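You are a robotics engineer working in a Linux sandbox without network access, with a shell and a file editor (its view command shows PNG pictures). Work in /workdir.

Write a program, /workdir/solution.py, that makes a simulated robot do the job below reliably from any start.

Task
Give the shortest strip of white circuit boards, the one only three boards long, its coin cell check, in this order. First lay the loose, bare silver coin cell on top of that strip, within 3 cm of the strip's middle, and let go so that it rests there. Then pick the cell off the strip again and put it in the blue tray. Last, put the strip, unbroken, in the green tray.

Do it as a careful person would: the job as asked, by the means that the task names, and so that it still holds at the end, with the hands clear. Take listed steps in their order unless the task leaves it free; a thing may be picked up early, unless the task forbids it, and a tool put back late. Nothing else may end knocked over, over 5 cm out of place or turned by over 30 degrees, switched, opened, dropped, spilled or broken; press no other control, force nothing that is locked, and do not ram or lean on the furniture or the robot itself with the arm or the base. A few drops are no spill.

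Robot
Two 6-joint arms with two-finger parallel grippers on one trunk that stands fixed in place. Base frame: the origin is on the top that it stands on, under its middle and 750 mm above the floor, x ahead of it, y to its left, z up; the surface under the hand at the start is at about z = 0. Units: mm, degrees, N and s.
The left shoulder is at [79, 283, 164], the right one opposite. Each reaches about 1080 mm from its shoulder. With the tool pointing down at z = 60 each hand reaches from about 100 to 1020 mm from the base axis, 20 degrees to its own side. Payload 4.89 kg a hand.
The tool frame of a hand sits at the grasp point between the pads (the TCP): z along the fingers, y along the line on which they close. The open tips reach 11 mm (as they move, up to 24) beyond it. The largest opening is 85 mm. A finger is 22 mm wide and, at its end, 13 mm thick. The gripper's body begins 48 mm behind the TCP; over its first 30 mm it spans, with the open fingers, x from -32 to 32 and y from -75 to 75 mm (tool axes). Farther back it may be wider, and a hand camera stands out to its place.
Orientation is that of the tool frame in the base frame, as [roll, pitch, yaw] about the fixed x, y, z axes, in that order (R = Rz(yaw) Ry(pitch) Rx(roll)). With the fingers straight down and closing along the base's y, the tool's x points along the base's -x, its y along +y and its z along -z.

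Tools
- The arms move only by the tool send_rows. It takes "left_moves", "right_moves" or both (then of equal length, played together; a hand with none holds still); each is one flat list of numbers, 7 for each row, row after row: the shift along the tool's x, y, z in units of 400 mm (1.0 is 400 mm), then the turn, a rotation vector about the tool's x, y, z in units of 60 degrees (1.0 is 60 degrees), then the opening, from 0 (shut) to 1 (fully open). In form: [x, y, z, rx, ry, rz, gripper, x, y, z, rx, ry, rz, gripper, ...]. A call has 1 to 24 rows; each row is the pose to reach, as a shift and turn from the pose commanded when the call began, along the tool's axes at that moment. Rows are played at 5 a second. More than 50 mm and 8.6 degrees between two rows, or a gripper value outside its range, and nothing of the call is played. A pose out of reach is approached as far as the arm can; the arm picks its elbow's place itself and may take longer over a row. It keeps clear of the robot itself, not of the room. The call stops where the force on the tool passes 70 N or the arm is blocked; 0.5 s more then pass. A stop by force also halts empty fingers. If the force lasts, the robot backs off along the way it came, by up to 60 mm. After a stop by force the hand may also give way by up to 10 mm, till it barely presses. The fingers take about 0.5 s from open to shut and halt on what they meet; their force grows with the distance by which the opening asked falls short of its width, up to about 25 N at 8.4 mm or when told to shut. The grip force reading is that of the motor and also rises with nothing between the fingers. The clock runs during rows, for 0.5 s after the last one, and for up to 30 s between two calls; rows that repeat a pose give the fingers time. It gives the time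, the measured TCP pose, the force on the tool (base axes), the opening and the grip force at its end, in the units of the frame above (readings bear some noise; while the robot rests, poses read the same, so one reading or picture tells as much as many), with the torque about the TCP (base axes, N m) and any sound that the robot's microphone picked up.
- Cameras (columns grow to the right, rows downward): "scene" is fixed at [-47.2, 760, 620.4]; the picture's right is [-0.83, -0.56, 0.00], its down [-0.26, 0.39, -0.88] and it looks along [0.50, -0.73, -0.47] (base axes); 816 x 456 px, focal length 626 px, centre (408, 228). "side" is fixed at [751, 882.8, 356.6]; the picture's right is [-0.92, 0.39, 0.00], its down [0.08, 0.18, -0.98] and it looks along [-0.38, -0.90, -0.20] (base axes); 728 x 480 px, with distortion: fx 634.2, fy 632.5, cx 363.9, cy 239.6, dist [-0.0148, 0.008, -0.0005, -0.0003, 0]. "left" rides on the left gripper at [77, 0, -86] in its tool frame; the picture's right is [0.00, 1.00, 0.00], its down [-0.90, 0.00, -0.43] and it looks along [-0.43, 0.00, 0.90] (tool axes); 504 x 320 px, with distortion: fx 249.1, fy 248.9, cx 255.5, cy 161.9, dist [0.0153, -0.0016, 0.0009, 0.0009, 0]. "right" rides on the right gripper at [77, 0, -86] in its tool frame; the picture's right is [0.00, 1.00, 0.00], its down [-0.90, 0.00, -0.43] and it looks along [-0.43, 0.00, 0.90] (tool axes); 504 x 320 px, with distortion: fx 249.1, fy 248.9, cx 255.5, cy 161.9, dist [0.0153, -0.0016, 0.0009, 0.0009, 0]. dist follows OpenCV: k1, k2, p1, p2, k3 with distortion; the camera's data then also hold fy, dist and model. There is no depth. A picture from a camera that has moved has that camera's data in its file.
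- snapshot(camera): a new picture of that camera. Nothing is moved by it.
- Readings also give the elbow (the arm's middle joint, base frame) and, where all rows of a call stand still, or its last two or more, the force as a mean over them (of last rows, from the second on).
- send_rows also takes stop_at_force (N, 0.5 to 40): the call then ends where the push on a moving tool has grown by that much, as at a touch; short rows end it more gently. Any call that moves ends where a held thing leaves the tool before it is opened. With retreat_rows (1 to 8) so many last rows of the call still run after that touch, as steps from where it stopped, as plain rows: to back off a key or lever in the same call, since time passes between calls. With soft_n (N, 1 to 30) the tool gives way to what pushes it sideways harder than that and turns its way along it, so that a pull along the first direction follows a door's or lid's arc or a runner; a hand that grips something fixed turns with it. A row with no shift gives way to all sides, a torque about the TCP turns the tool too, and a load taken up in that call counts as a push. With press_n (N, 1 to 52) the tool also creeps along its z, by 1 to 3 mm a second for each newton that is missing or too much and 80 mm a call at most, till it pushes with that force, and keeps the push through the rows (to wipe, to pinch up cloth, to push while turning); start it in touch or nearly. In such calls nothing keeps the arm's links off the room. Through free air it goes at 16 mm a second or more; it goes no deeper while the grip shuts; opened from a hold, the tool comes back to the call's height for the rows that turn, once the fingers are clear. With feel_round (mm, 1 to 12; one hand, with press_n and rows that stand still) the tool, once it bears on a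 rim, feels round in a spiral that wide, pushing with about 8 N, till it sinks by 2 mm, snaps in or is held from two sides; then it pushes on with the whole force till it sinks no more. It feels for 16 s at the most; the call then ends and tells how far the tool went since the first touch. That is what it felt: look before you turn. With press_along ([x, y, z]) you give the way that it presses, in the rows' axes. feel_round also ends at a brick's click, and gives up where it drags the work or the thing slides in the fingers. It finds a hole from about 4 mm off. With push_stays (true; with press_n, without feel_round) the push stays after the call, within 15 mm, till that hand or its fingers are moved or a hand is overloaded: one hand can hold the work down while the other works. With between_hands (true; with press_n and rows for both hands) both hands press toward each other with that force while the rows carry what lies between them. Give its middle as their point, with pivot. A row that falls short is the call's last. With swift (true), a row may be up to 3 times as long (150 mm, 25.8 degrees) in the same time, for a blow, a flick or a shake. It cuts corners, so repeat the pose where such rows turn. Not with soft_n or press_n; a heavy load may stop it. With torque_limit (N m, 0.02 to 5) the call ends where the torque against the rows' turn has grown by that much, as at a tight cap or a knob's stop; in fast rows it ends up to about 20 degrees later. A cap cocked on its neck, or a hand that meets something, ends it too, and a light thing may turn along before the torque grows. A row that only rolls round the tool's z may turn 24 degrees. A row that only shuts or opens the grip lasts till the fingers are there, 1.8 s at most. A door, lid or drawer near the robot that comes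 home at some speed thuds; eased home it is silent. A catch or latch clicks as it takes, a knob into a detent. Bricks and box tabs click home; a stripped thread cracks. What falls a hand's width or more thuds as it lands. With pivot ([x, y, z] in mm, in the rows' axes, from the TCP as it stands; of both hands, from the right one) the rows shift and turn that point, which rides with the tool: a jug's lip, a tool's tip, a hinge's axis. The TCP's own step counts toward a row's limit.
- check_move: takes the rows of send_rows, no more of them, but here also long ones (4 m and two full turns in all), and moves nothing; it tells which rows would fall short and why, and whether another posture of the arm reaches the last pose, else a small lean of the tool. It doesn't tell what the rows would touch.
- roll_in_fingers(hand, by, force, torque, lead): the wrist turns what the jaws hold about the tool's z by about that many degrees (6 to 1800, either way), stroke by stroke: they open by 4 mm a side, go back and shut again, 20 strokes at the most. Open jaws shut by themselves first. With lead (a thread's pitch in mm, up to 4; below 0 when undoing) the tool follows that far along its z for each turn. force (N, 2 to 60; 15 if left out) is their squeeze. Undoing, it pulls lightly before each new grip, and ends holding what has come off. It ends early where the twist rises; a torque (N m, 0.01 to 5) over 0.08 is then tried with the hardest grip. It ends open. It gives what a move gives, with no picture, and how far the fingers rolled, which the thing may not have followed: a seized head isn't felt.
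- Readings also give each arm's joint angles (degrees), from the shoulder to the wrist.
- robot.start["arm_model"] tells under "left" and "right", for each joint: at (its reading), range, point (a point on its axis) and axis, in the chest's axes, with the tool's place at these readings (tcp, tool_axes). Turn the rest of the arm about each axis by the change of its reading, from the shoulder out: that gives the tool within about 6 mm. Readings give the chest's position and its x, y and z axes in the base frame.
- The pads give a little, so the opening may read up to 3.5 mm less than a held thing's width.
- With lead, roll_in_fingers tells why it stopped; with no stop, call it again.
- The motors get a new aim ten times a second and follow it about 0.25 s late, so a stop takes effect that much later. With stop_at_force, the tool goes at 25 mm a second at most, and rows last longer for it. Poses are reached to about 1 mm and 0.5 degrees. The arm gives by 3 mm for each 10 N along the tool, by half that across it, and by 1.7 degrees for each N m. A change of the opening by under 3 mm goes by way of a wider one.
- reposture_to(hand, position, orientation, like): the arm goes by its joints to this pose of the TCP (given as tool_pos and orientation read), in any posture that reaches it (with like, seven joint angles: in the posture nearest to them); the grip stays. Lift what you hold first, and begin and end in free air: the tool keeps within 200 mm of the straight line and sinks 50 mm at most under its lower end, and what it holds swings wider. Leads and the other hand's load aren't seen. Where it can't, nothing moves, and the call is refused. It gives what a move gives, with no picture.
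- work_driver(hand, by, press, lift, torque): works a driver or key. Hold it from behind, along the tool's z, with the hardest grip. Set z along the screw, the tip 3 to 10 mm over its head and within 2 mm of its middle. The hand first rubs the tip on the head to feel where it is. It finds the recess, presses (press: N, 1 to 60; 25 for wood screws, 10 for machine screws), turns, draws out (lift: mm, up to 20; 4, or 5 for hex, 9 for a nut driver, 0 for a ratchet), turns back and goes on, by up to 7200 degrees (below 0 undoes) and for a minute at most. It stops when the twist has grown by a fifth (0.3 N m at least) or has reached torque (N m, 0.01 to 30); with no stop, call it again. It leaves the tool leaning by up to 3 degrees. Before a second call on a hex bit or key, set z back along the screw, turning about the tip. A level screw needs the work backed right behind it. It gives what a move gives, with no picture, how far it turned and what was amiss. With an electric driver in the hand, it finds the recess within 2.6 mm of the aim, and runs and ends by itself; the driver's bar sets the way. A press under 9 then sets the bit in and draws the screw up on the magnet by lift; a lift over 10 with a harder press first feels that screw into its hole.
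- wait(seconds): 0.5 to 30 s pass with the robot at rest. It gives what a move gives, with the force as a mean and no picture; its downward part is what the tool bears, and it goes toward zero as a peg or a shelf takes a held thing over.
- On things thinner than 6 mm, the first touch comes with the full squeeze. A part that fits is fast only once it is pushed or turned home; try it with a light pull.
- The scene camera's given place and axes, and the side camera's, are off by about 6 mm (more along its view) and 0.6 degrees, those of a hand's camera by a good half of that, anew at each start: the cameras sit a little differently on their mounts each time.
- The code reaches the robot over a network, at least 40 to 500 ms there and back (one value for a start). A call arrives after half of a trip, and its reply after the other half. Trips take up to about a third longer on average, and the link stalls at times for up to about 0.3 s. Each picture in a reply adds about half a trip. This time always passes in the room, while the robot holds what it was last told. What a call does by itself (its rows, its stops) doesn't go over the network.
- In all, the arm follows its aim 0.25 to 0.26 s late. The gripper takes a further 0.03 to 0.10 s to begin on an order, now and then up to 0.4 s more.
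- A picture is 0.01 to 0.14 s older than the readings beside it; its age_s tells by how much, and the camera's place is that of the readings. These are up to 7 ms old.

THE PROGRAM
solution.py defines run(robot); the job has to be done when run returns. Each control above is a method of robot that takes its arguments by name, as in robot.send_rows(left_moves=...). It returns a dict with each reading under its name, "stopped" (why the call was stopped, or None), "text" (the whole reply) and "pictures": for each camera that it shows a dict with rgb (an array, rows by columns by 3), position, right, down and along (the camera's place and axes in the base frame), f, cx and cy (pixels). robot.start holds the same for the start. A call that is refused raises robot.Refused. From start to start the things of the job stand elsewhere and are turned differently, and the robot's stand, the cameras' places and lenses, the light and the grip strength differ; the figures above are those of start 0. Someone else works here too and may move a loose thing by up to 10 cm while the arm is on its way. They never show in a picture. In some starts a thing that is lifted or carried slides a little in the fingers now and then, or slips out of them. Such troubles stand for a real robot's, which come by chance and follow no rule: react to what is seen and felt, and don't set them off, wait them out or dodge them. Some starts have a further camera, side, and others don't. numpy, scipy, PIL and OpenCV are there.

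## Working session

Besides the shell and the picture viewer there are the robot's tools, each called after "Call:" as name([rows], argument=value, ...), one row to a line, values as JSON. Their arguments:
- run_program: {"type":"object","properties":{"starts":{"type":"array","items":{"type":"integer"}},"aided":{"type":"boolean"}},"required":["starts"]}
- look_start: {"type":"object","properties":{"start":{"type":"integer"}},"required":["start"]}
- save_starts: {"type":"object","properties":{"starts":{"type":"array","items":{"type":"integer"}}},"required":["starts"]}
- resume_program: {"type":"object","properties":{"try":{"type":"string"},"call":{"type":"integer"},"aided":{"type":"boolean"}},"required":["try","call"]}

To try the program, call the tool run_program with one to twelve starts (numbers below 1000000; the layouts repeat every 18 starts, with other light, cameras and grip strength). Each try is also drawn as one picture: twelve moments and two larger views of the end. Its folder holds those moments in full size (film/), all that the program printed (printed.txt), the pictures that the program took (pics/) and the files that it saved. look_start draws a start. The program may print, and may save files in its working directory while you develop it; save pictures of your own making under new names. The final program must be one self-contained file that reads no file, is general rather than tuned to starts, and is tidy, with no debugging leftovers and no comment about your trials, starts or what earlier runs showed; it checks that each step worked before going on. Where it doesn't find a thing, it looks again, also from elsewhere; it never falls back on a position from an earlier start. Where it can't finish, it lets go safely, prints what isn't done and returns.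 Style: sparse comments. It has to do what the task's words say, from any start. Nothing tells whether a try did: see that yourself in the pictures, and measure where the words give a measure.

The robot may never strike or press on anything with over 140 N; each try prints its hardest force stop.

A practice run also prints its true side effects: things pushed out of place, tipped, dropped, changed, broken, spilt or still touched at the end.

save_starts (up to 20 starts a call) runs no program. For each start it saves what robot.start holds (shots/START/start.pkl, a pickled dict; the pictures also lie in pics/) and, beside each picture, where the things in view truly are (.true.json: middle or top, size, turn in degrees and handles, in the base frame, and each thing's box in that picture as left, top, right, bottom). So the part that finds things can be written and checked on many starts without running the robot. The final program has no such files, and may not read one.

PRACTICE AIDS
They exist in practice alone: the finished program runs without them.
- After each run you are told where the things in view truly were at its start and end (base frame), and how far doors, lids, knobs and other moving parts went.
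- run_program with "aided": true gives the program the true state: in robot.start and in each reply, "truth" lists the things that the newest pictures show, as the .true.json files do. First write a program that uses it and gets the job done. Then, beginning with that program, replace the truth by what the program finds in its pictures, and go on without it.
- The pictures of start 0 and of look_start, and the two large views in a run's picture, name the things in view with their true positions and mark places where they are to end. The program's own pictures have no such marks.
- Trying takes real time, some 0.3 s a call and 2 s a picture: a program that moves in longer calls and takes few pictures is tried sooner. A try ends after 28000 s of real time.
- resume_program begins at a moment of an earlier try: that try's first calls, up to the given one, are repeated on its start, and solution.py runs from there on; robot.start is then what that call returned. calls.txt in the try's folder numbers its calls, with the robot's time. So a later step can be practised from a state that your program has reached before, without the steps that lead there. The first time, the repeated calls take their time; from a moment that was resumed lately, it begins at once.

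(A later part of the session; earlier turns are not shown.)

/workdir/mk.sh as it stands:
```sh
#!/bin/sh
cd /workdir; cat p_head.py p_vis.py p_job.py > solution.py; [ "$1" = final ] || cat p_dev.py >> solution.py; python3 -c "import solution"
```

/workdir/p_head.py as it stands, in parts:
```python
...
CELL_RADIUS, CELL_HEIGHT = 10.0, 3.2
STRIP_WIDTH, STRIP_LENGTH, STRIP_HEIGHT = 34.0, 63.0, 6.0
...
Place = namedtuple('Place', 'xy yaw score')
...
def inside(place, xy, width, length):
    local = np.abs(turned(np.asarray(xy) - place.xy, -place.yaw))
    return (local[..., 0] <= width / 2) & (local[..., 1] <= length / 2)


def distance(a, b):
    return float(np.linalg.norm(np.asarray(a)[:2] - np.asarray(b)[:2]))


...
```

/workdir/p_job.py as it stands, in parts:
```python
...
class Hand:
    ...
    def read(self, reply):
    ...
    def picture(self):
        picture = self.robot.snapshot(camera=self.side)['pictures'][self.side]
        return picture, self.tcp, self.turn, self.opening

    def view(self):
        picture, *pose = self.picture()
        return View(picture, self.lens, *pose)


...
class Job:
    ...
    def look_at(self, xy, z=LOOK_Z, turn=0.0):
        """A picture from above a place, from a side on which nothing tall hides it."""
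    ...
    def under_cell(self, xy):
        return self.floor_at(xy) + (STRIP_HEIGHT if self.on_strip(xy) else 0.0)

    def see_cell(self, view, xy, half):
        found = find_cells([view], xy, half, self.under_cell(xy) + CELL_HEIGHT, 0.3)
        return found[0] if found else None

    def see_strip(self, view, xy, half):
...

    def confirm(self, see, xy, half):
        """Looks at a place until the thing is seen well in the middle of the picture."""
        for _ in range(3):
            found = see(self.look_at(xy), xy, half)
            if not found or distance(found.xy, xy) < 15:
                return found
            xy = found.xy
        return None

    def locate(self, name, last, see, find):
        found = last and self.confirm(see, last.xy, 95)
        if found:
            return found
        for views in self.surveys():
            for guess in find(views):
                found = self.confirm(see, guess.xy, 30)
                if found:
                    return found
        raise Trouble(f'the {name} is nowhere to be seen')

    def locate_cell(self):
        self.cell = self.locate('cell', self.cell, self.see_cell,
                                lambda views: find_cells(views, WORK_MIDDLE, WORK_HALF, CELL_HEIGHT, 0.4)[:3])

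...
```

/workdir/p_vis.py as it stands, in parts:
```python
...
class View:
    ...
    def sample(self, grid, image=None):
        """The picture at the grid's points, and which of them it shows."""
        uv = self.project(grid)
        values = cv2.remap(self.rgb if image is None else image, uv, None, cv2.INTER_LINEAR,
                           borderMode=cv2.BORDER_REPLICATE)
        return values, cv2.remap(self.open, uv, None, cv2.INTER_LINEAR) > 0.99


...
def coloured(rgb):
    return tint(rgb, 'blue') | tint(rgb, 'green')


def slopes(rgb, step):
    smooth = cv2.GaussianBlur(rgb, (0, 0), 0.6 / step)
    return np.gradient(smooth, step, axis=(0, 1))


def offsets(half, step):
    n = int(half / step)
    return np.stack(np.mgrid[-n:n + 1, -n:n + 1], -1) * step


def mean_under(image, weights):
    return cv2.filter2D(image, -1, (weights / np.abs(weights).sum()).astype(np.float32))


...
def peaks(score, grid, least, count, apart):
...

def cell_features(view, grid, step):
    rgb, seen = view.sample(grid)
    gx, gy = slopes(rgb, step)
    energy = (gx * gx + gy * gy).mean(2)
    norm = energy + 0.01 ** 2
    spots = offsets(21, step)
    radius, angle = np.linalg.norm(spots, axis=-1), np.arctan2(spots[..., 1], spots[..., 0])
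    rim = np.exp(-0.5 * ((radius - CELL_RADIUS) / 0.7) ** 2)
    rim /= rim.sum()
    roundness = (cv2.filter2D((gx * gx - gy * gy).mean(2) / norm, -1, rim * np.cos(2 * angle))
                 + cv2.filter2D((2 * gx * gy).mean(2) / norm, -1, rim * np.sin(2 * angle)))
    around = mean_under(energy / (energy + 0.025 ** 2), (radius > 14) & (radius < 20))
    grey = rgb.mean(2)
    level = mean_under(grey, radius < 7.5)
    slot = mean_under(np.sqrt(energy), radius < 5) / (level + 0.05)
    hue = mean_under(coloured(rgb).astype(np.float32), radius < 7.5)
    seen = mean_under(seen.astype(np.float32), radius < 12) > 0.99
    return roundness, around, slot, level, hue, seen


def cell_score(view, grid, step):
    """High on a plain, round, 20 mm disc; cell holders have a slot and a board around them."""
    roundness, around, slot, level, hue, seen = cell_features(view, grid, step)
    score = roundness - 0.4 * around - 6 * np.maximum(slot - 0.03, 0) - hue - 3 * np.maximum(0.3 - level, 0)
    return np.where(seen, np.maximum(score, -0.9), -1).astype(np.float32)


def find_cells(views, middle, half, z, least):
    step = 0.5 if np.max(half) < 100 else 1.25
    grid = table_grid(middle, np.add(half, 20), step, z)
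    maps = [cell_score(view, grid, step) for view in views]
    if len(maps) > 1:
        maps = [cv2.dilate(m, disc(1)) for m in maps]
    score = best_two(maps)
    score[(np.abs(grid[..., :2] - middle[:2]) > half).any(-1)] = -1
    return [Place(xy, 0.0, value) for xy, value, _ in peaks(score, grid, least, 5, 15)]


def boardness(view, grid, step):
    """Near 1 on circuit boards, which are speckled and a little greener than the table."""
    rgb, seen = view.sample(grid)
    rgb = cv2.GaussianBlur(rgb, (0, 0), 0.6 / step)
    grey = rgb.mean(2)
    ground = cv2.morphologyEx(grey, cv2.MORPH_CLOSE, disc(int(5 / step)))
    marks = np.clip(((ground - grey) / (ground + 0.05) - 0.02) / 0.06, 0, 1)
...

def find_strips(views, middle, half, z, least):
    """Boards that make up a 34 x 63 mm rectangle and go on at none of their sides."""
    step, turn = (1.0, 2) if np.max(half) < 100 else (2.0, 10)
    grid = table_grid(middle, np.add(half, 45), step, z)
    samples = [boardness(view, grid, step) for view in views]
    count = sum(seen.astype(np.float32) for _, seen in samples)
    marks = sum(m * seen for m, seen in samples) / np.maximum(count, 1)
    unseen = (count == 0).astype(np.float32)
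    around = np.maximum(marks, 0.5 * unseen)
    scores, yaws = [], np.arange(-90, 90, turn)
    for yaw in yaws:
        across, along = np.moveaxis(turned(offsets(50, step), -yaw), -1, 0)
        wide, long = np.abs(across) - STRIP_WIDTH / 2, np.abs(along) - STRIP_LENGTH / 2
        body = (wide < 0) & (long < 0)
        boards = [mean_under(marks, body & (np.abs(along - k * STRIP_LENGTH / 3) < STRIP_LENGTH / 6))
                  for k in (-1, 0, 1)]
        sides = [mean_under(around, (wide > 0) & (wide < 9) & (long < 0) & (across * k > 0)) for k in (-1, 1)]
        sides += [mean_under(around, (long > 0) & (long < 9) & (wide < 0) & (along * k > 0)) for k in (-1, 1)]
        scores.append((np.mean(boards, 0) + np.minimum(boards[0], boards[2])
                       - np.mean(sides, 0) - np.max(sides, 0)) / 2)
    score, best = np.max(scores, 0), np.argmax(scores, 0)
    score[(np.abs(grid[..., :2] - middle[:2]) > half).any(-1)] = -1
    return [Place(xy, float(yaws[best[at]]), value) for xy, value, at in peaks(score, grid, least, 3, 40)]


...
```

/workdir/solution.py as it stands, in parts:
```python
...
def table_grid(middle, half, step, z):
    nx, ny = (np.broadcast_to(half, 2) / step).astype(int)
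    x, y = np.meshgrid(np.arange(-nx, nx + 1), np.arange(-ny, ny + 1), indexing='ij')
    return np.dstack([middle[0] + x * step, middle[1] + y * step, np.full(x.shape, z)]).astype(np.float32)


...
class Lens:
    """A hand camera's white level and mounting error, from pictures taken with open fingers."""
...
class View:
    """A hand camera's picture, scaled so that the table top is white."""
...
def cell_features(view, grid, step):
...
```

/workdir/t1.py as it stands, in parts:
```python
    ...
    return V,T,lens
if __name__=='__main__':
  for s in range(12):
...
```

```bash
cd /workdir; cat > ld.py <<'E'
import pickle, numpy as np, cv2, importlib, sys
import solution as S
from scipy.spatial.transform import Rotation
np.set_printoptions(suppress=True, precision=2, linewidth=200)
def load(run):
    raw = pickle.load(open(f'runs/{run}/views.pkl','rb'))
    lens = {}
    for side in ('left','right'):
        ps = [r for r in raw if r[0]==side][:6]
        if ps: lens[side] = S.Lens([p[1] for p in ps], ps[0][4])
    views = [S.View(r[1], lens[r[0]], r[2], Rotation.from_quat(r[3]), r[4]) for r in raw]
    return raw, views, lens
def sheet(imgs, cols, path, scale=1):
    h = max(i.shape[0] for i in imgs); w = max(i.shape[1] for i in imgs)
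    rows = (len(imgs)+cols-1)//cols
    out = np.zeros((rows*h, cols*w, 3), np.uint8)
    for k,i in enumerate(imgs):
        if i.dtype!=np.uint8: i = np.clip(i*200,0,255).astype(np.uint8)
        if i.ndim==2: i = np.dstack([i]*3)
        out[k//cols*h:k//cols*h+i.shape[0], k%cols*w:k%cols*w+i.shape[1]] = i
    out = cv2.resize(out, None, fx=scale, fy=scale, interpolation=cv2.INTER_CUBIC)
    cv2.imwrite(path, out[...,::-1])
E
python3 - <<'E'
from ld import *
raw, views, lens = load('006_start5')
sheet([raw[i][1]['rgb'] for i in (13,14,15,17,19,20)],2,'v/a.png',1.5)
for i in (13,14,16,17,19,21):
    for xy,z in (((559,86),9.2),((565.5,150.5),3.2),((594,148),3.2)):
        g = S.table_grid(xy, 25, .5, z)
        f = S.cell_features(views[i], g, .5)
        r = f[0][40:61,40:61]; at = np.unravel_index(r.argmax(), r.shape); at=(at[0]+40,at[1]+40)
        print(i, xy, g[at][:2], [round(float(x[at]),3) for x in f])
E
```

```text
13 (559, 86) [554.  89.] [0.254, 0.735, 0.123, 0.767, 0.0, 1.0]
13 (565.5, 150.5) [565.5 150.5] [0.437, 0.276, 0.017, 0.95, 0.0, 1.0]
13 (594, 148) [592.5 149.5] [0.844, 0.319, 0.03, 0.546, 0.0, 1.0]
14 (559, 86) [554.   88.5] [0.243, 0.766, 0.145, 0.58, 0.0, 1.0]
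14 (565.5, 150.5) [566. 149.] [0.429, 0.292, 0.016, 0.706, 0.0, 1.0]
14 (594, 148) [594.5 148.5] [0.938, 0.358, 0.057, 1.036, 0.0, 1.0]
16 (559, 86) [557.  86.] [0.415, 0.708, 0.033, 0.469, 0.0, 1.0]
16 (565.5, 150.5) [565.5 150.5] [0.398, 0.19, 0.017, 0.773, 0.0, 1.0]
16 (594, 148) [589. 151.] [0.2, 0.249, 0.022, 0.734, 0.0, 1.0]
17 (559, 86) [557.  88.] [0.359, 0.742, 0.031, 0.521, 0.0, 1.0]
17 (565.5, 150.5) [565.5 150. ] [0.368, 0.2, 0.017, 0.849, 0.0, 1.0]
17 (594, 148) [589. 151.] [0.171, 0.271, 0.021, 0.808, 0.0, 1.0]
19 (559, 86) [556.5  86.5] [0.383, 0.726, 0.034, 0.593, 0.0, 1.0]
19 (565.5, 150.5) [565.5 150.5] [0.42, 0.183, 0.017, 0.802, 0.0, 1.0]
19 (594, 148) [589. 151.] [0.23, 0.255, 0.02, 0.732, 0.0, 1.0]
21 (559, 86) [558.5  83.5] [0.3, 0.715, 0.03, 0.489, 0.0, 1.0]
21 (565.5, 150.5) [567.  150.5] [0.413, 0.189, 0.018, 0.767, 0.0, 1.0]
21 (594, 148) [589.5 151.5] [0.228, 0.256, 0.02, 0.737, 0.0, 1.0]
```

View /workdir/v/a.png

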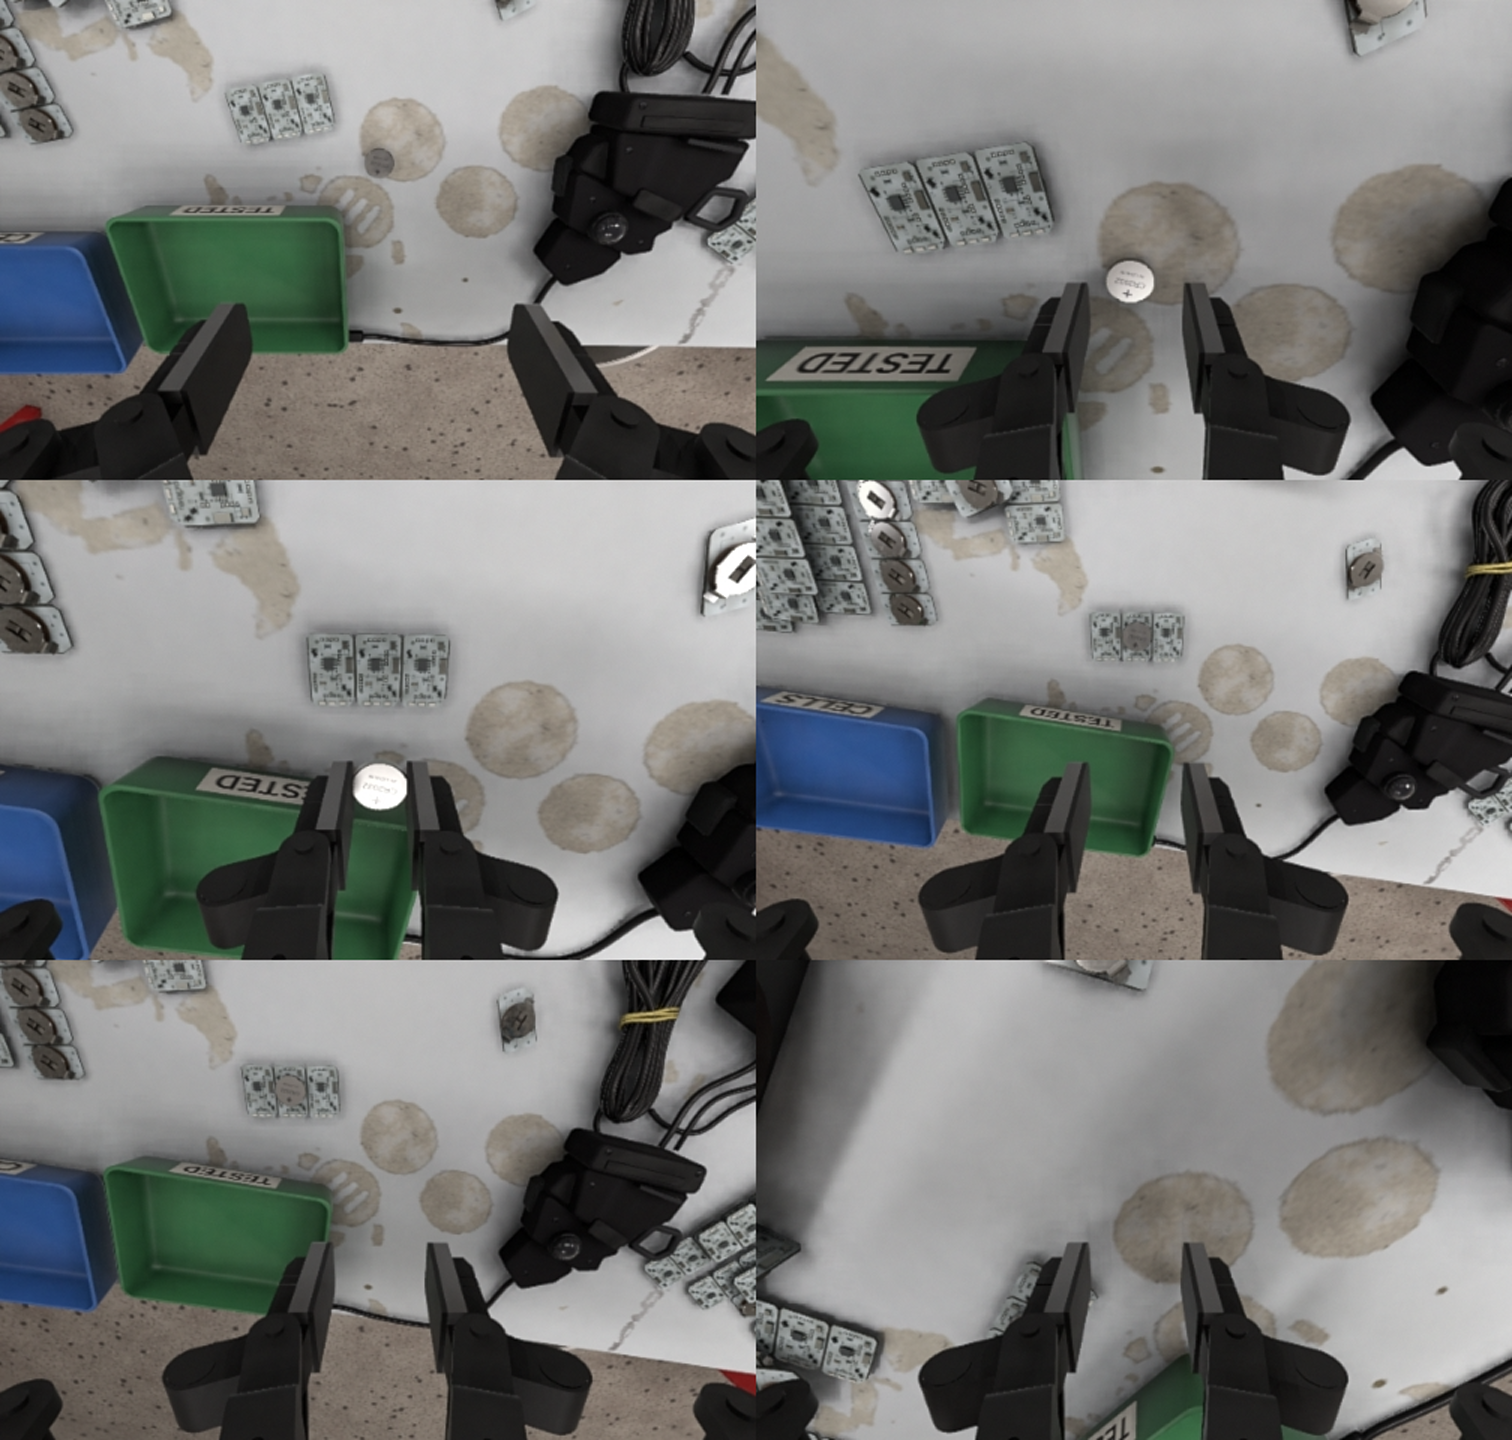

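```bash
cd /workdir; python3 - <<'E'
from ld import *
raw, views, lens = load('006_start5')
ims=[];ims2=[];ims3=[]
for i in (12,16,17,19,21,22):
    g = S.table_grid((559,86), 45, .35, 8)
    rgb,seen = views[i].sample(g)
    ims.append(rgb)
    gr = (rgb[...,1]-rgb[...,0])/(rgb[...,1]+.01)
    ims2.append(cv2.GaussianBlur(gr,(0,0),2)*8+.5)
    ims3.append(S.boardness(views[i], g, .35)[0])
sheet(ims+ims2+ims3,6,'v/a.png',1)
E
```

```text
(no output)
```

View /workdir/v/a.png

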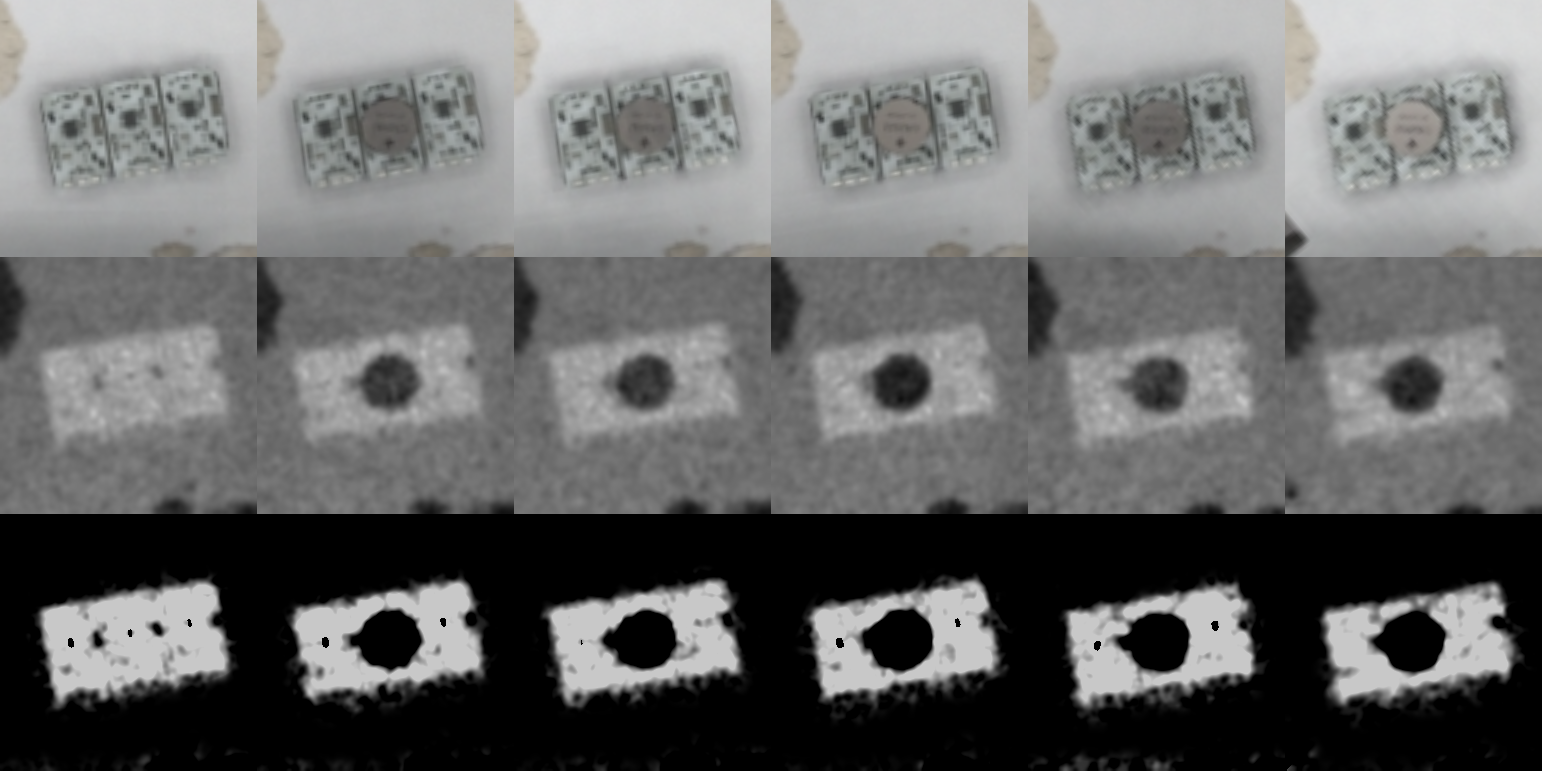

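```bash
cd /workdir; cat t1.py | head -40; cat > t5.py <<'E'
from ld import *
import t1
def feats(view, grid, step, n=4):
    rgb, seen = view.sample(grid)
    gx, gy = S.slopes(rgb, step)
    energy = (gx*gx+gy*gy).mean(2); norm = energy+0.01**2
    spots = S.offsets(13, step)
    radius, angle = np.linalg.norm(spots,axis=-1), np.arctan2(spots[...,1],spots[...,0])
    a, b = (gx*gx-gy*gy).mean(2)/norm, (2*gx*gy).mean(2)/norm
    out=[]
    for k in range(n):
        rim = np.exp(-0.5*((radius-10)/0.7)**2)*np.maximum(np.cos(angle-2*np.pi*k/n),0)**2
        rim/=rim.sum()
        out.append(cv2.filter2D(a,-1,rim*np.cos(2*angle))+cv2.filter2D(b,-1,rim*np.sin(2*angle)))
    return np.array(out)
def report(name, view, cell):
    g = S.table_grid(cell, 115, .5, 3.2)
    sec = feats(view, g, .5, 6)
    base = S.cell_score(view, g, .5)
    r = S.cell_features(view,g,.5)[0]
    d = np.linalg.norm(g[...,:2]-cell[:2],axis=-1)
    s=name
    for w in (0,.5,1):
        sc = np.where(base>-1, base - w*(r-sec.min(0)), -1)
        at = np.unravel_index(np.where(d>15,sc,-1).argmax(), sc.shape)
        s+='  | %.2f  %.2f %s'%(sc[d<5].max(), sc[at], g[at][:2].round())
    print(s)
if __name__=='__main__':
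    raw, views, lens = load('006_start5')
    for i in (13,14): report('6/%d'%i, views[i], np.array([594,148.]))
    for s in range(12):
        views, truth, lens = t1.load(s)
        c = np.array([t for t in truth if 'coin' in t['name']][0]['centre'],float) if isinstance(truth,list) else np.array(truth['cell'][:2],float)
        for i in (9,10): report('%d/%d'%(s,i), views[i], c[:2])
E
python3 t5.py
```

```text
import pickle,time,sys
exec(open('p_head.py').read()+open('p_vis.py').read())
np.set_printoptions(suppress=True,linewidth=200,precision=2)
def load(s):
    log=pickle.load(open(f'runs/005_start{s}/log.pkl','rb'))
    P=[r['pictures']['left'] for t,m,r in log]
    lens=Lens(P[:9],log[0][1]['left_grip_width'])
    V=[View(p,lens,np.array(m['left_tool_pos']),Rotation.from_euler('xyz',m['left_orientation'],degrees=True),m['left_grip_width']) for p,(t,m,r) in zip(P,log)]
    T={t['name']:t for l in log for t in l[2]['truth']}
    return V,T,lens
if __name__=='__main__':
  for s in range(12):
    V,T,lens=load(s); t0=time.time()
    c=np.array(T['coin cell']['centre'][:2]); st=np.array(T['shortest circuit board strip']['centre'][:2])
    print('==',s,lens.shift,lens.white)
    print(' cells',[(p.xy-c).round(0).tolist()+[round(p.score,2)] for p in find_cells(V[:9],WORK_MIDDLE,WORK_HALF,3.2,0.1)][:4],round(time.time()-t0,1))
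    print(' close',[(p.xy-c).round(1).tolist()+[round(p.score,2)] for v in V[9:11] for p in find_cells([v],c,25,3.2,0.1)[:1]], 'small',[round(p.score,2) for p in find_cells([V[11]],np.array(T['small circuit board']['centre']),25,3.2,-1)[:1]])
    print(' strip',[(p.xy-st).round(0).tolist()+[p.yaw,round(p.score,2)] for p in find_strips(V[:9],WORK_MIDDLE,WORK_HALF,6,0.0)+find_strips(V[11:],st,40,6,0.0)[:1]],round(time.time()-t0,1))
    print(' trays',[((p.xy-st-o).round(1).tolist(),round(p.yaw),round(p.score)) if p else None for p,o in ((find_tray(V[:9],'blue'),(135,-207)),(find_tray(V[:9],'green'),(115,-37)))])
6/13  | 0.72  0.33 [566. 150.]  | 0.65  0.22 [660. 162.]  | 0.58  0.19 [660. 162.]
6/14  | 0.63  0.32 [566. 150.]  | 0.63  0.23 [566. 148.]  | 0.62  0.16 [566. 148.]Traceback (most recent call last):
  File "/workdir/t5.py", line 33, in <module>
    c = np.array([t for t in truth if 'coin' in t['name']][0]['centre'],float) if isinstance(truth,list) else np.array(truth['cell'][:2],float)
                                                                                                                       ~~~~~^^^^^^^^
KeyError: 'cell'
```

```bash
cd /workdir; sed -i "s/^        c = np.array.*/        c = np.array(truth['coin cell']['centre'],float)/" t5.py; python3 t5.py
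```

```text
6/13  | 0.72  0.33 [566. 150.]  | 0.65  0.22 [660. 162.]  | 0.58  0.19 [660. 162.]
6/14  | 0.63  0.32 [566. 150.]  | 0.63  0.23 [566. 148.]  | 0.62  0.16 [566. 148.]
0/9  | 0.60  0.34 [328. 160.]  | 0.57  0.23 [329. 159.]  | 0.55  0.15 [330. 159.]
0/10  | 0.62  0.22 [372. 104.]  | 0.59  0.18 [176. 181.]  | 0.55  0.15 [176. 181.]
1/9  | 0.77  0.36 [566.  50.]  | 0.73  0.28 [567.  50.]  | 0.71  0.20 [567.  50.]
1/10  | 0.64  0.33 [562.  55.]  | 0.61  0.27 [562.  54.]  | 0.57  0.22 [562.  54.]
2/9  | 0.65  0.27 [610. 101.]  | 0.63  0.16 [610. 100.]  | 0.60  0.08 [610. 100.]
2/10  | 0.50  0.26 [531.  38.]  | 0.47  0.17 [530.  38.]  | 0.44  0.09 [530.  38.]
3/9  | 0.76  0.34 [566. 198.]  | 0.74  0.25 [566. 198.]  | 0.73  0.16 [566. 199.]
3/10  | 0.54  0.35 [567. 199.]  | 0.52  0.25 [566. 199.]  | 0.49  0.18 [566. 198.]
4/9  | 0.64  0.35 [516. 249.]  | 0.59  0.28 [516. 249.]  | 0.55  0.21 [516. 248.]
4/10  | 0.48  0.35 [517. 249.]  | 0.43  0.27 [517. 249.]  | 0.40  0.19 [563. 328.]
5/9  | 0.66  0.30 [566. 150.]  | 0.63  0.24 [611. 229.]  | 0.59  0.20 [611. 229.]
5/10  | 0.37  0.32 [566. 150.]  | 0.30  0.23 [566. 150.]  | 0.25  0.15 [566. 150.]
6/9  | 0.92  0.36 [573. 179.]  | 0.92  0.26 [612. 102.]  | 0.91  0.15 [612. 102.]
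6/10  | 0.65  0.35 [496. 218.]  | 0.61  0.27 [496. 219.]  | 0.57  0.20 [496. 219.]
7/9  | 0.90  0.30 [610. 102.]  | 0.89  0.16 [566. 150.]  | 0.89  0.13 [560. 152.]
7/10  | 0.61  0.32 [610. 102.]  | 0.52  0.15 [610. 100.]  | 0.47  0.09 [562. 152.]
8/9  | 0.73  0.34 [516. 150.]  | 0.71  0.27 [516. 150.]  | 0.69  0.19 [516. 150.]
8/10  | 0.58  0.37 [516. 150.]  | 0.48  0.31 [516. 150.]  | 0.39  0.24 [516. 150.]
9/9  | 0.47  0.33 [566. 148.]  | 0.43  0.25 [566. 148.]  | 0.39  0.21 [611. 228.]
9/10  | 0.39  0.35 [566. 148.]  | 0.33  0.27 [566. 148.]  | 0.26  0.19 [566. 148.]
10/9  | 0.67  0.33 [644. 247.]  | 0.65  0.19 [662.  58.]  | 0.62  0.14 [662.  60.]
10/10  | 0.52  0.33 [568.  47.]  | 0.45  0.25 [662.  58.]  | 0.38  0.21 [662.  59.]
11/9  | 0.91  0.35 [523. 230.]  | 0.91  0.26 [588. 270.]  | 0.91  0.19 [588. 270.]
11/10  | 0.59  0.39 [523. 230.]  | 0.48  0.25 [524. 230.]  | 0.36  0.22 [528. 284.]
```

```bash
cd /workdir; python3 - <<'E'
import re
s=open('p_vis.py').read()
a=s.index('def cell_features'); b=s.index('def find_cells')
s=s[:a]+'''def cell_score(view, grid, step):
    """High on a plain 20 mm disc with a rim all round; cell holders have a slot and a board around them."""
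    rgb, seen = view.sample(grid)
    gx, gy = slopes(rgb, step)
    energy = (gx * gx + gy * gy).mean(2)
    straight, slanted = ((g.mean(2) / (energy + 0.01 ** 2)) for g in (gx * gx - gy * gy, 2 * gx * gy))
    spots = offsets(21, step)
    radius, angle = np.linalg.norm(spots, axis=-1), np.arctan2(spots[..., 1], spots[..., 0])
    arcs = []
    for way in np.radians(np.arange(0, 360, 60)):
        arc = np.exp(-0.5 * ((radius - CELL_RADIUS) / 0.7) ** 2) * np.maximum(np.cos(angle - way), 0) ** 2
        arc /= arc.sum()
        arcs.append(cv2.filter2D(straight, -1, arc * np.cos(2 * angle))
                    + cv2.filter2D(slanted, -1, arc * np.sin(2 * angle)))
    around = mean_under(energy / (energy + 0.025 ** 2), (radius > 14) & (radius < 20))
    level = mean_under(rgb.mean(2), radius < 7.5)
    slot = mean_under(np.sqrt(energy), radius < 5) / (level + 0.05)
    hue = mean_under(coloured(rgb).astype(np.float32), radius < 7.5)
    score = np.min(arcs, 0) - 0.4 * around - 6 * np.maximum(slot - 0.03, 0) - hue - 3 * np.maximum(0.3 - level, 0)
    seen = mean_under(seen.astype(np.float32), radius < 12) > 0.99
    return np.where(seen, np.maximum(score, -0.9), -1).astype(np.float32)


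'''+s[b:]
s=s.replace('''def find_strips(''','''def find_cell_on(view, strip, z):
    """On the strip the cell shows as a round gap in the boards."""
    step = 0.5
    grid = table_grid(strip.xy, 55, step, z)
    boards, seen = boardness(view, grid, step)
    shown = (seen & inside(strip, grid[..., :2], STRIP_WIDTH - 2, STRIP_LENGTH - 2)).astype(np.float32)
    radius = np.linalg.norm(offsets(14, step), axis=-1)
    within, beyond = (mean_under(boards * shown, part) / np.maximum(mean_under(shown, part), 0.2)
                      for part in (radius < CELL_RADIUS, (radius > CELL_RADIUS) & (radius < 13)))
    score = np.where(mean_under(shown, radius < CELL_RADIUS) > 0.5, beyond - within, -1)
    return [Place(xy, 0.0, value) for xy, value, _ in peaks(score, grid, 0.45, 1, 15)]


def find_strips(''')
open('p_vis.py','w').write(s)
E
./mk.sh; cat > t6.py <<'E'
from ld import *
import t1,time
raw, views, lens = load('006_start5')
st=S.Place(np.array([559.,87]),10,1)
for i in range(12,30): print(i, [(p.xy,round(p.score,2)) for p in S.find_cell_on(views[i],st,8)])
for s in range(12):
    V,T,lens=t1.load(s); t0=time.time()
    c=np.array(T['coin cell']['centre'][:2]); sp=np.array(T['shortest circuit board strip']['centre'][:2])
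    print(s,[(p.xy-c).round(0).tolist()+[round(p.score,2)] for p in S.find_cells(V[:9],S.WORK_MIDDLE,S.WORK_HALF,3.2,0.1)][:4],round(time.time()-t0,1), S.find_cell_on(V[11],S.Place(sp,9,1),8))
E
python3 t6.py
```

```text
12 []
13 []
14 []
15 []
16 [(array([558.,  88.]), 0.67)]
17 [(array([558.,  88.]), 0.65)]
18 [(array([558.,  87.]), 0.56)]
19 [(array([557.5,  88. ]), 0.59)]
20 []
21 [(array([559. ,  87.5]), 0.63)]
22 [(array([559. ,  86.5]), 0.58)]
23 []
24 [(array([558.5,  87. ]), 0.64)]
25 [(array([559.5,  88. ]), 0.51)]
26 []
27 [(array([559. ,  87.5]), 0.6)]
28 [(array([558.5,  87.5]), 0.55)]
29 []
0 [[-3.0, -2.0, 0.68], [292.0, 278.0, 0.27], [235.0, 44.0, 0.2], [330.0, 56.0, 0.17]] 8.3 []
1 [[-1.0, 1.0, 0.85], [159.0, 192.0, 0.48], [29.0, 38.0, 0.35], [76.0, 144.0, 0.21]] 7.3 []
2 [[-0.0, -1.0, 0.65], [92.0, 358.0, 0.37], [128.0, 142.0, 0.22], [32.0, 133.0, 0.19]] 7.2 []
3 [[-2.0, -1.0, 0.58], [137.0, 224.0, 0.3], [79.0, -6.0, 0.19], [8.0, 67.0, 0.17]] 6.2 []
4 [[1.0, -1.0, 0.51], [-11.0, 165.0, 0.32], [-24.0, -460.0, 0.21], [-69.0, -61.0, 0.17]] 6.2 []
5 [[-2.0, 2.0, 0.6], [66.0, 14.0, 0.24], [31.0, 231.0, 0.23], [16.0, 82.0, 0.18]] 6.2 []
6 [[0.0, -1.0, 0.82], [126.0, 264.0, 0.51], [-4.0, 109.0, 0.37], [162.0, 46.0, 0.22]] 6.9 []
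7 [[0.0, -1.0, 0.81], [110.0, 323.0, 0.46], [-21.0, 164.0, 0.42], [146.0, 103.0, 0.26]] 6.0 []
8 [[-2.0, -1.0, 0.76], [2.0, 188.0, 0.37], [38.0, -30.0, 0.19], [-58.0, -38.0, 0.18]] 5.8 []
9 [[0.0, -2.0, 0.6], [15.0, 168.0, 0.28], [51.0, -48.0, 0.21], [-44.0, -58.0, 0.2]] 5.9 []
10 [[-0.0, -1.0, 0.71], [-28.0, 142.0, 0.47], [-87.0, -84.0, 0.22], [-160.0, -13.0, 0.19]] 6.4 []
11 [[0.0, 0.0, 0.84], [89.0, 221.0, 0.39], [76.0, -402.0, 0.29], [39.0, -222.0, 0.25]] 7.6 []
```

```bash
cd /workdir; python3 - <<'E'
s=open('p_vis.py').read()
s=s.replace("radius = np.linalg.norm(offsets(14, step), axis=-1)","radius = np.linalg.norm(offsets(15, step), axis=-1)")
s=s.replace("(radius > CELL_RADIUS) & (radius < 13)))","(radius > CELL_RADIUS + 1) & (radius < 15)))")
s=s.replace("peaks(score, grid, 0.45, 1, 15)","peaks(score, grid, 0.4, 1, 15)")
open('p_vis.py','w').write(s)
s=open('p_job.py').read()
s=s.replace('''        found = find_cells([view], xy, half, self.under_cell(xy) + CELL_HEIGHT, 0.3)
        return found[0] if found else None
''','''        found = find_cells([view], xy, half, self.under_cell(xy) + CELL_HEIGHT, 0.28)
        if not found and self.strip:
            found = [cell for cell in find_cell_on(view, self.strip, self.under_cell(self.strip.xy) + CELL_HEIGHT)
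                     if distance(cell.xy, xy) < 1.5 * half]
        return found[0] if found else None
''')
s=s.replace('''    def confirm(self, see, xy, half):
        """Looks at a place until the thing is seen well in the middle of the picture."""
        for _ in range(3):
            found = see(self.look_at(xy), xy, half)
''','''    def confirm(self, see, xy, half, turn=0.0):
        """Looks at a place until the thing is seen well in the middle of the picture."""
        for _ in range(3):
            found, turn = see(self.look_at(xy, turn=turn), xy, half), 0.0
''')
s=s.replace("found = last and self.confirm(see, last.xy, 95)","found = last and (self.confirm(see, last.xy, 110) or self.confirm(see, last.xy, 110, 90.0))")
s=s.replace("CELL_HEIGHT, 0.4)[:3])","CELL_HEIGHT, 0.3)[:3])")
open('p_job.py','w').write(s)
E
./mk.sh; python3 - <<'E'
from ld import *
raw, views, lens = load('006_start5')
st=S.Place(np.array([559.,87]),10,1)
for i in range(12,30): print(i, [(p.xy,round(p.score,2)) for p in S.find_cell_on(views[i],st,8)])
E
```

```text
12 []
13 []
14 []
15 []
16 [(array([558. ,  87.5]), 0.88)]
17 [(array([558.,  87.]), 0.84)]
18 [(array([558.,  86.]), 0.79)]
19 [(array([558. ,  86.5]), 0.82)]
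20 []
21 [(array([559.,  87.]), 0.86)]
22 [(array([559.,  86.]), 0.82)]
23 []
24 [(array([558.5,  86.5]), 0.86)]
25 [(array([559.5,  86.5]), 0.75)]
26 []
27 [(array([559. ,  86.5]), 0.82)]
28 [(array([559.,  86.]), 0.79)]
29 []
```

Call:
run_program(starts=[5], aided=true)

```text
start 5: the program ran to its end; ended at 184 s after 107 calls; force stops 0; side effects: none; picture: runs/007_start5/film.png
truly, at the start (base frame, mm): coin cell middle [594.0, 148.0, 2.0], turned -103.0 degrees; shortest circuit board strip middle [560.0, 87.0, 3.0], turned 9.0 degrees; parts tray middle [695.0, -120.0, 18.0], turned 90.0 degrees; parts tray middle [675.0, 50.0, 18.0], turned 90.0 degrees; camera rig middle [614.0, 327.0, 22.0], turned 90.0 degrees; camera lead middle [545.0, 296.0, 3.0]; camera lead middle [514.0, 353.0, 11.0]; camera lead middle [516.0, 365.0, 12.0]; bundled lead middle [481.0, 294.0, 11.0], turned 90.0 degrees; camera lead middle [523.0, 369.0, 3.0]; small circuit board middle [493.0, 221.0, 3.0], turned -155.0 degrees; camera lead middle [730.0, 220.0, 3.0]; strip of 14 circuit boards middle [423.0, -151.0, 17.0], turned -82.0 degrees; strip of 13 circuit boards middle [416.0, -218.0, 27.0], turned 74.0 degrees; strip of 14 circuit boards middle [429.0, -210.0, 16.0], turned -91.0 degrees; record button middle [435.0, 383.0, 42.0], slid to -0.0 (shut 0.0, open 2.0)
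truly, at the end (base frame, mm): coin cell middle [692.0, -121.0, 6.0], turned -103.0 degrees; shortest circuit board strip middle [674.0, 47.0, 7.0], turned 0.0 degrees; parts tray middle [695.0, -120.0, 18.0], turned 90.0 degrees; parts tray middle [675.0, 50.0, 18.0], turned 90.0 degrees; camera lead plug middle [739.0, 120.0, 3.0], turned 90.0 degrees; record button middle [435.0, 383.0, 42.0], slid to -0.0 (shut 0.0, open 2.0); camera lead middle [730.0, 220.0, 3.0]; recorder box middle [439.0, 382.0, 21.0], turned 70.0 degrees; power bank lead middle [414.0, 454.0, 6.0]; strip of 7 circuit boards middle [491.0, 574.0, 22.0], turned -127.0 degrees; strip of 13 circuit boards middle [526.0, 552.0, 16.0], turned -123.0 degrees; strip of 10 circuit boards middle [537.0, 474.0, 9.0], turned -125.0 degrees; strip of 13 circuit boards middle [544.0, 540.0, 9.0], turned -125.0 degrees; fume fan middle [413.0, 115.0, 60.0], turned 92.0 degrees; fan rotor middle [412.0, 115.0, 60.0], turned to 0.0 degrees (shut 0.0, open 360.0); strip of 12 circuit boards middle [555.0, 462.0, 3.0], turned -123.0 degrees
truly, parts that move: record button slides from 0 (shut) to 2 (open) mm: -0 at the start, -0 to -0 on the way, -0 at the end; clipper lever turns from 0 (shut) to 35 (open) degrees: -0 at the start, -0 to -0 on the way, -0 at the end; door key turns from -100 (shut) to 100 (open) degrees: 0 at the start, 0 to 0 on the way, 0 at the end; nail clipper turns from -100 (shut) to 100 (open) degrees: 0 at the start, 0 to 0 on the way, 0 at the end; fan rotor turns from 0 (shut) to 360 (open) degrees: 0 at the start, 0 to 0 on the way, 0 at the end; socket switch turns from -11 (shut) to 11 (open) degrees: -11 at the start, -11 to -11 on the way, -11 at the end; key link turns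 from -80 (shut) to 80 (open) degrees: 0 at the start, 0 to 0 on the way, 0 at the end
Done: the cell was laid on the strip and is in the blue tray; the strip is in the green tray.
```

```bash
cd /workdir; cut -c1-170 runs/007_start5/trace.txt | sed -n '88,260p'
```

```text
  84.7 #51    locate_strip ()
  85.7 #52      > l 2 [578.1, 90.0, 173.4] w 33.6 F -1.3 
  85.7 #53      snap 16
  85.7 #53      see_strip (. [559.  87.] 110) => P(559.0,89.0 y10 s0.69)
  85.7 #53    locate_cell ()
  87.8 #54      > l 2 [578.4, 90.8, 173.4] w 33.6 F 0.0 
  87.8 #55      snap 17
  87.8 #55      see_cell (. [559.  87.] 110) => P(556.5,87.5 y0 s0.86)
  87.8 #55  cell_into_tray ()
  87.8 #55    park ()
  91.2 #56      > l 12 [439.4, 478.6, 302.6] w 33.6 F 0.1 
  91.2 #56    plan ([556.5  87.5] 6.0 cell [ 10. 190.]) => G(10,0,0)
  91.2 #56    pick (cell P(556.5,87.5 y0 s0.86) 6.0 G(10,0,0) .)
  96.1 #57      > r 16 [556.9, 83.5, 159.8] w 85.1 F -0.1 
  98.6 #58      > r 4 [556.4, 85.1, 159.5] w 32.8 F 0.4 
 103.4 #59        > r 21 [557.2, 89.2, 60.8] w 32.8 F 0.1 
 104.6 #60        > r 3 [555.2, 87.3, 50.8] w 32.8 F 0.3 
 104.6 #60      descend ([556.5  87.5] 28.0 G(10,0,0)) => (False 27.6)
 104.6 #61      snap 18
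 104.6 #61      see_cell (. [556.5  87.5] 8) => P(556.5,85.5 y0 s0.50)
 106.7 #62        > r 7 [557.6, 86.0, 39.7] w 32.8 F 0.0 
 106.7 #62      descend ([556.5  85.5] 16.0 G(10,0,0)) => (False 16.5)
 108.8 #63        > r 8 [556.8, 86.1, 29.7] w 32.8 F 0.5 stopped in row 8 (right hand): the force on the tool changed by as much as was asked; the commanded pose now l
 108.8 #63        TRUTH coin cel [556.0, 86.0, 8.0] -93.0 0
 108.8 #63        TRUTH shortest [559.0, 87.0, 3.0] 10.0 180
 108.8 #63      descend ([556.5  85.5] 3.5 G(10,0,0)) => (True 6.5)
 109.8 #64        > r 2 [556.5, 85.4, 30.4] w 32.8 F -0.3 
 109.8 #64        TRUTH coin cel [557.0, 86.0, 8.0] -93.0 0
 109.8 #64      descend ([556.5  85.5] 7.5 G(10,0,0)) => (False 7.2)
 111.6 #65      > r 4 [557.0, 85.2, 30.5] w 20.0 F -0.2 
 111.6 #65      TRUTH coin cel [557.0, 85.0, 8.0] -93.0 2
 113.2 #66      > r 5 [557.1, 85.0, 43.0] w 20.0 F 0.3 
 113.2 #66      TRUTH coin cel [557.0, 85.0, 20.0] -93.0 2
 113.2 #66    pick  => True
 113.2 #66    put_in_tray (blue)
 113.2 #66      put_yaw ([ 692. -121.] 2.0 [180. 270. 360. 450.]) => 0.0
 113.2 #66      carry ([ 712. -121.] 0.0)
 114.4 #67        > r 3 [556.0, 85.4, 88.5] w 20.0 F -0.2 
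 114.4 #67        TRUTH coin cel [556.0, 85.0, 66.0] -93.0 2
 117.3 #68        > r 12 [712.8, -121.0, 90.1] w 20.0 F 0.4 
 117.3 #68        TRUTH coin cel [712.0, -121.0, 67.0] -103.0 2
 117.3 #68      carry  => True
 117.3 #69      snap 19
 117.3 #69      put ([ 692. -121.] 2.0 0.0)
 117.3 #69        carry ([ 692. -121.] 0.0)
 118.5 #70          > r 2 [691.8, -120.4, 89.1] w 20.0 F -0.5 
 118.5 #70          TRUTH coin cel [691.0, -120.0, 67.0] -103.0 1
 118.5 #70        carry  => True
 121.5 #71          > r 12 [691.3, -121.2, 37.1] w 20.0 F 0.6 
 121.5 #71          TRUTH coin cel [691.0, -121.0, 14.0] -103.0 2
 121.5 #71        descend ([ 692. -121.] 12.0 G(0,0,0)) => (False 13.0)
 123.3 #72          > r 8 [692.7, -121.3, 28.2] w 20.0 F 0.4 stopped in row 6 (right hand): the force on the tool changed by as much as was asked; the commanded pose now 
 123.3 #72          TRUTH coin cel [692.0, -121.0, 6.0] -103.0 1
 123.3 #72        descend ([ 692. -121.] -0.5 G(0,0,0)) => (True 4.1)
 124.8 #73        > r 4 [692.7, -121.2, 28.2] w 32.7 F 1.2 
 124.8 #73        TRUTH coin cel [692.0, -121.0, 6.0] -103.0 0
 126.4 #74        > r 5 [692.3, -121.2, 43.8] w 32.7 F 0.1 
 128.4 #75        > r 7 [692.5, -119.9, 172.9] w 32.7 F -0.5 
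 128.4 #75      put  => True
 128.4 #75    locate_cell ()
 129.4 #76      > r 2 [712.1, -121.4, 172.4] w 32.7 F -0.1 
 129.4 #77      snap 20
 129.4 #77      see_cell (. [ 692. -121.] 110) => P(692.0,-122.2 y0 s0.86)
 129.4 #77  strip_into_tray ()
 129.4 #77    locate_strip ()
 132.3 #78      > r 8 [578.7, 90.2, 174.2] w 32.7 F -0.7 
 132.3 #79      snap 21
 132.3 #79      see_strip (. [559.  89.] 110) => P(557.0,85.0 y10 s0.75)
 132.3 #79    plan ([557.  85.] 0.0 strip [-80. 100.]) => G(-80,0,0)
 132.3 #79    pick (strip P(557.0,85.0 y10 s0.75) 0.0 G(-80,0,0) .)
 136.2 #80      > r 12 [556.9, 83.4, 173.5] w 32.7 F 1.0 
 137.7 #81      > r 4 [556.9, 83.4, 173.5] w 49.5 F 0.5 
 142.5 #82        > r 21 [557.2, 85.7, 76.2] w 49.5 F -0.9 
 142.5 #82      descend ([557.  85.] 55.0 G(-80,0,0)) => (False 55.2)
 142.5 #83      snap 22
 142.5 #83      see_strip (. [557.  85.] 8) => P(558.0,87.0 y10 s0.75)
 147.2 #84        > r 11 [556.9, 86.5, 29.5] w 49.5 F -0.3 
 147.2 #84      descend ([558.  87.] 10.0 G(-80,0,0)) => (False 8.5)
 149.2 #85        > r 7 [558.0, 86.5, 20.9] w 49.5 F 0.2 stopped in row 7 (right hand): the force on the tool changed by as much as was asked; the commanded pose now l
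 149.2 #85      descend ([558.  87.] -2.5 G(-80,0,0)) => (True -0.1)
 150.3 #86        > r 3 [558.6, 87.3, 23.5] w 49.5 F -0.8 
 150.3 #86      descend ([558.  87.] 2.3 G(-80,0,0)) => (False 2.5)
 151.9 #87      > r 4 [558.6, 87.3, 23.6] w 34.0 F 0.5 
 151.9 #87      TRUTH shortest [558.0, 87.0, 4.0] 10.0 176
 153.5 #88      > r 5 [557.9, 87.7, 35.3] w 34.0 F -0.1 
 153.5 #88      TRUTH shortest [558.0, 87.0, 16.0] 10.0 176
 153.5 #88    pick  => True
 153.5 #88    put_in_tray (green)
 153.5 #88      put_yaw ([674.  51.] 2.0 [180. 270. 360. 450.]) => -90.0
 153.5 #88      carry ([674.  31.] -90.0)
 154.7 #89        > r 3 [557.8, 87.7, 77.9] w 34.0 F -0.8 
 154.7 #89        TRUTH shortest [558.0, 87.0, 58.0] 10.0 176
 156.7 #90        > r 7 [673.1, 29.8, 77.7] w 34.0 F 2.3 
 156.7 #90        TRUTH shortest [673.0, 30.0, 58.0] 0.0 176
 156.7 #90      carry  => True
 156.7 #91      snap 23
 156.7 #91      locate_tray (green)
 158.4 #92        > r 5 [675.2, 29.9, 174.0] w 34.0 F -1.4 
 158.4 #92        TRUTH shortest [675.0, 30.0, 154.0] 0.0 176
 159.8 #93        > r 4 [673.5, 31.4, 264.2] w 34.0 F -0.2 
 159.8 #93        TRUTH shortest [673.0, 31.0, 245.0] 0.0 176
 159.8 #94        snap 24
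 159.8 #94      put_yaw ([673.  47.] 2.0 [180. 270. 360. 450.]) => -90.0
 159.8 #94      carry ([673.  27.] -90.0)
 161.5 #95        > r 2 [673.0, 27.5, 263.0] w 34.0 F -0.1 
 161.5 #95        TRUTH shortest [673.0, 27.0, 244.0] -1.0 176
 161.5 #95      carry  => True
 161.5 #96      snap 25
 161.5 #96      put ([673.  47.] 2.0 -90.0)
 161.5 #96        carry ([673.  47.] -90.0)
 162.7 #97          > r 2 [672.2, 47.3, 263.1] w 34.0 F -1.0 
 162.7 #97          TRUTH shortest [672.0, 47.0, 244.0] 0.0 176
 162.7 #97        carry  => True
 167.4 #98          > r 21 [673.1, 47.0, 163.4] w 34.0 F -0.1 
 167.4 #98          TRUTH shortest [673.0, 47.0, 144.0] 0.0 176
 172.2 #99          > r 21 [672.6, 46.2, 63.8] w 34.0 F -0.3 
 172.2 #99          TRUTH shortest [672.0, 46.0, 44.0] -1.0 176
 174.2 #100          > r 7 [672.9, 47.4, 36.1] w 34.0 F -1.1 
 174.2 #100          TRUTH shortest [673.0, 47.0, 16.0] 0.0 176
 174.2 #100        descend ([673.  47.] 12.0 G(-90,0,0)) => (False 13.0)
 176.1 #101          > r 8 [673.9, 47.5, 27.4] w 34.0 F 0.2 stopped in row 7 (right hand): the force on the tool changed by as much as was asked; the commanded pose now l
 176.1 #101          TRUTH shortest [674.0, 47.0, 8.0] 0.0 176
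 176.1 #101        descend ([673.  47.] -0.5 G(-90,0,0)) => (True 4.3)
 177.7 #102        > r 4 [673.0, 48.3, 27.3] w 50.1 F 1.3 
 177.7 #102        TRUTH shortest [674.0, 47.0, 7.0] 0.0 180
 179.1 #103        > r 4 [673.3, 47.0, 41.8] w 49.7 F -0.1 
 181.0 #104        > r 7 [675.0, 47.5, 172.1] w 49.7 F 0.8 
 181.0 #104      put  => True
 181.0 #104    locate_strip ()
 182.0 #105      > r 2 [672.5, 26.3, 171.4] w 49.7 F 1.0 
 182.0 #106      snap 26
 182.0 #106      see_strip (. [673.  47.] 110) => P(671.0,45.0 y0 s0.75)
 183.8 #107  > r 3 [671.8, 27.1, 220.1] w 49.7 F 0.4 
```

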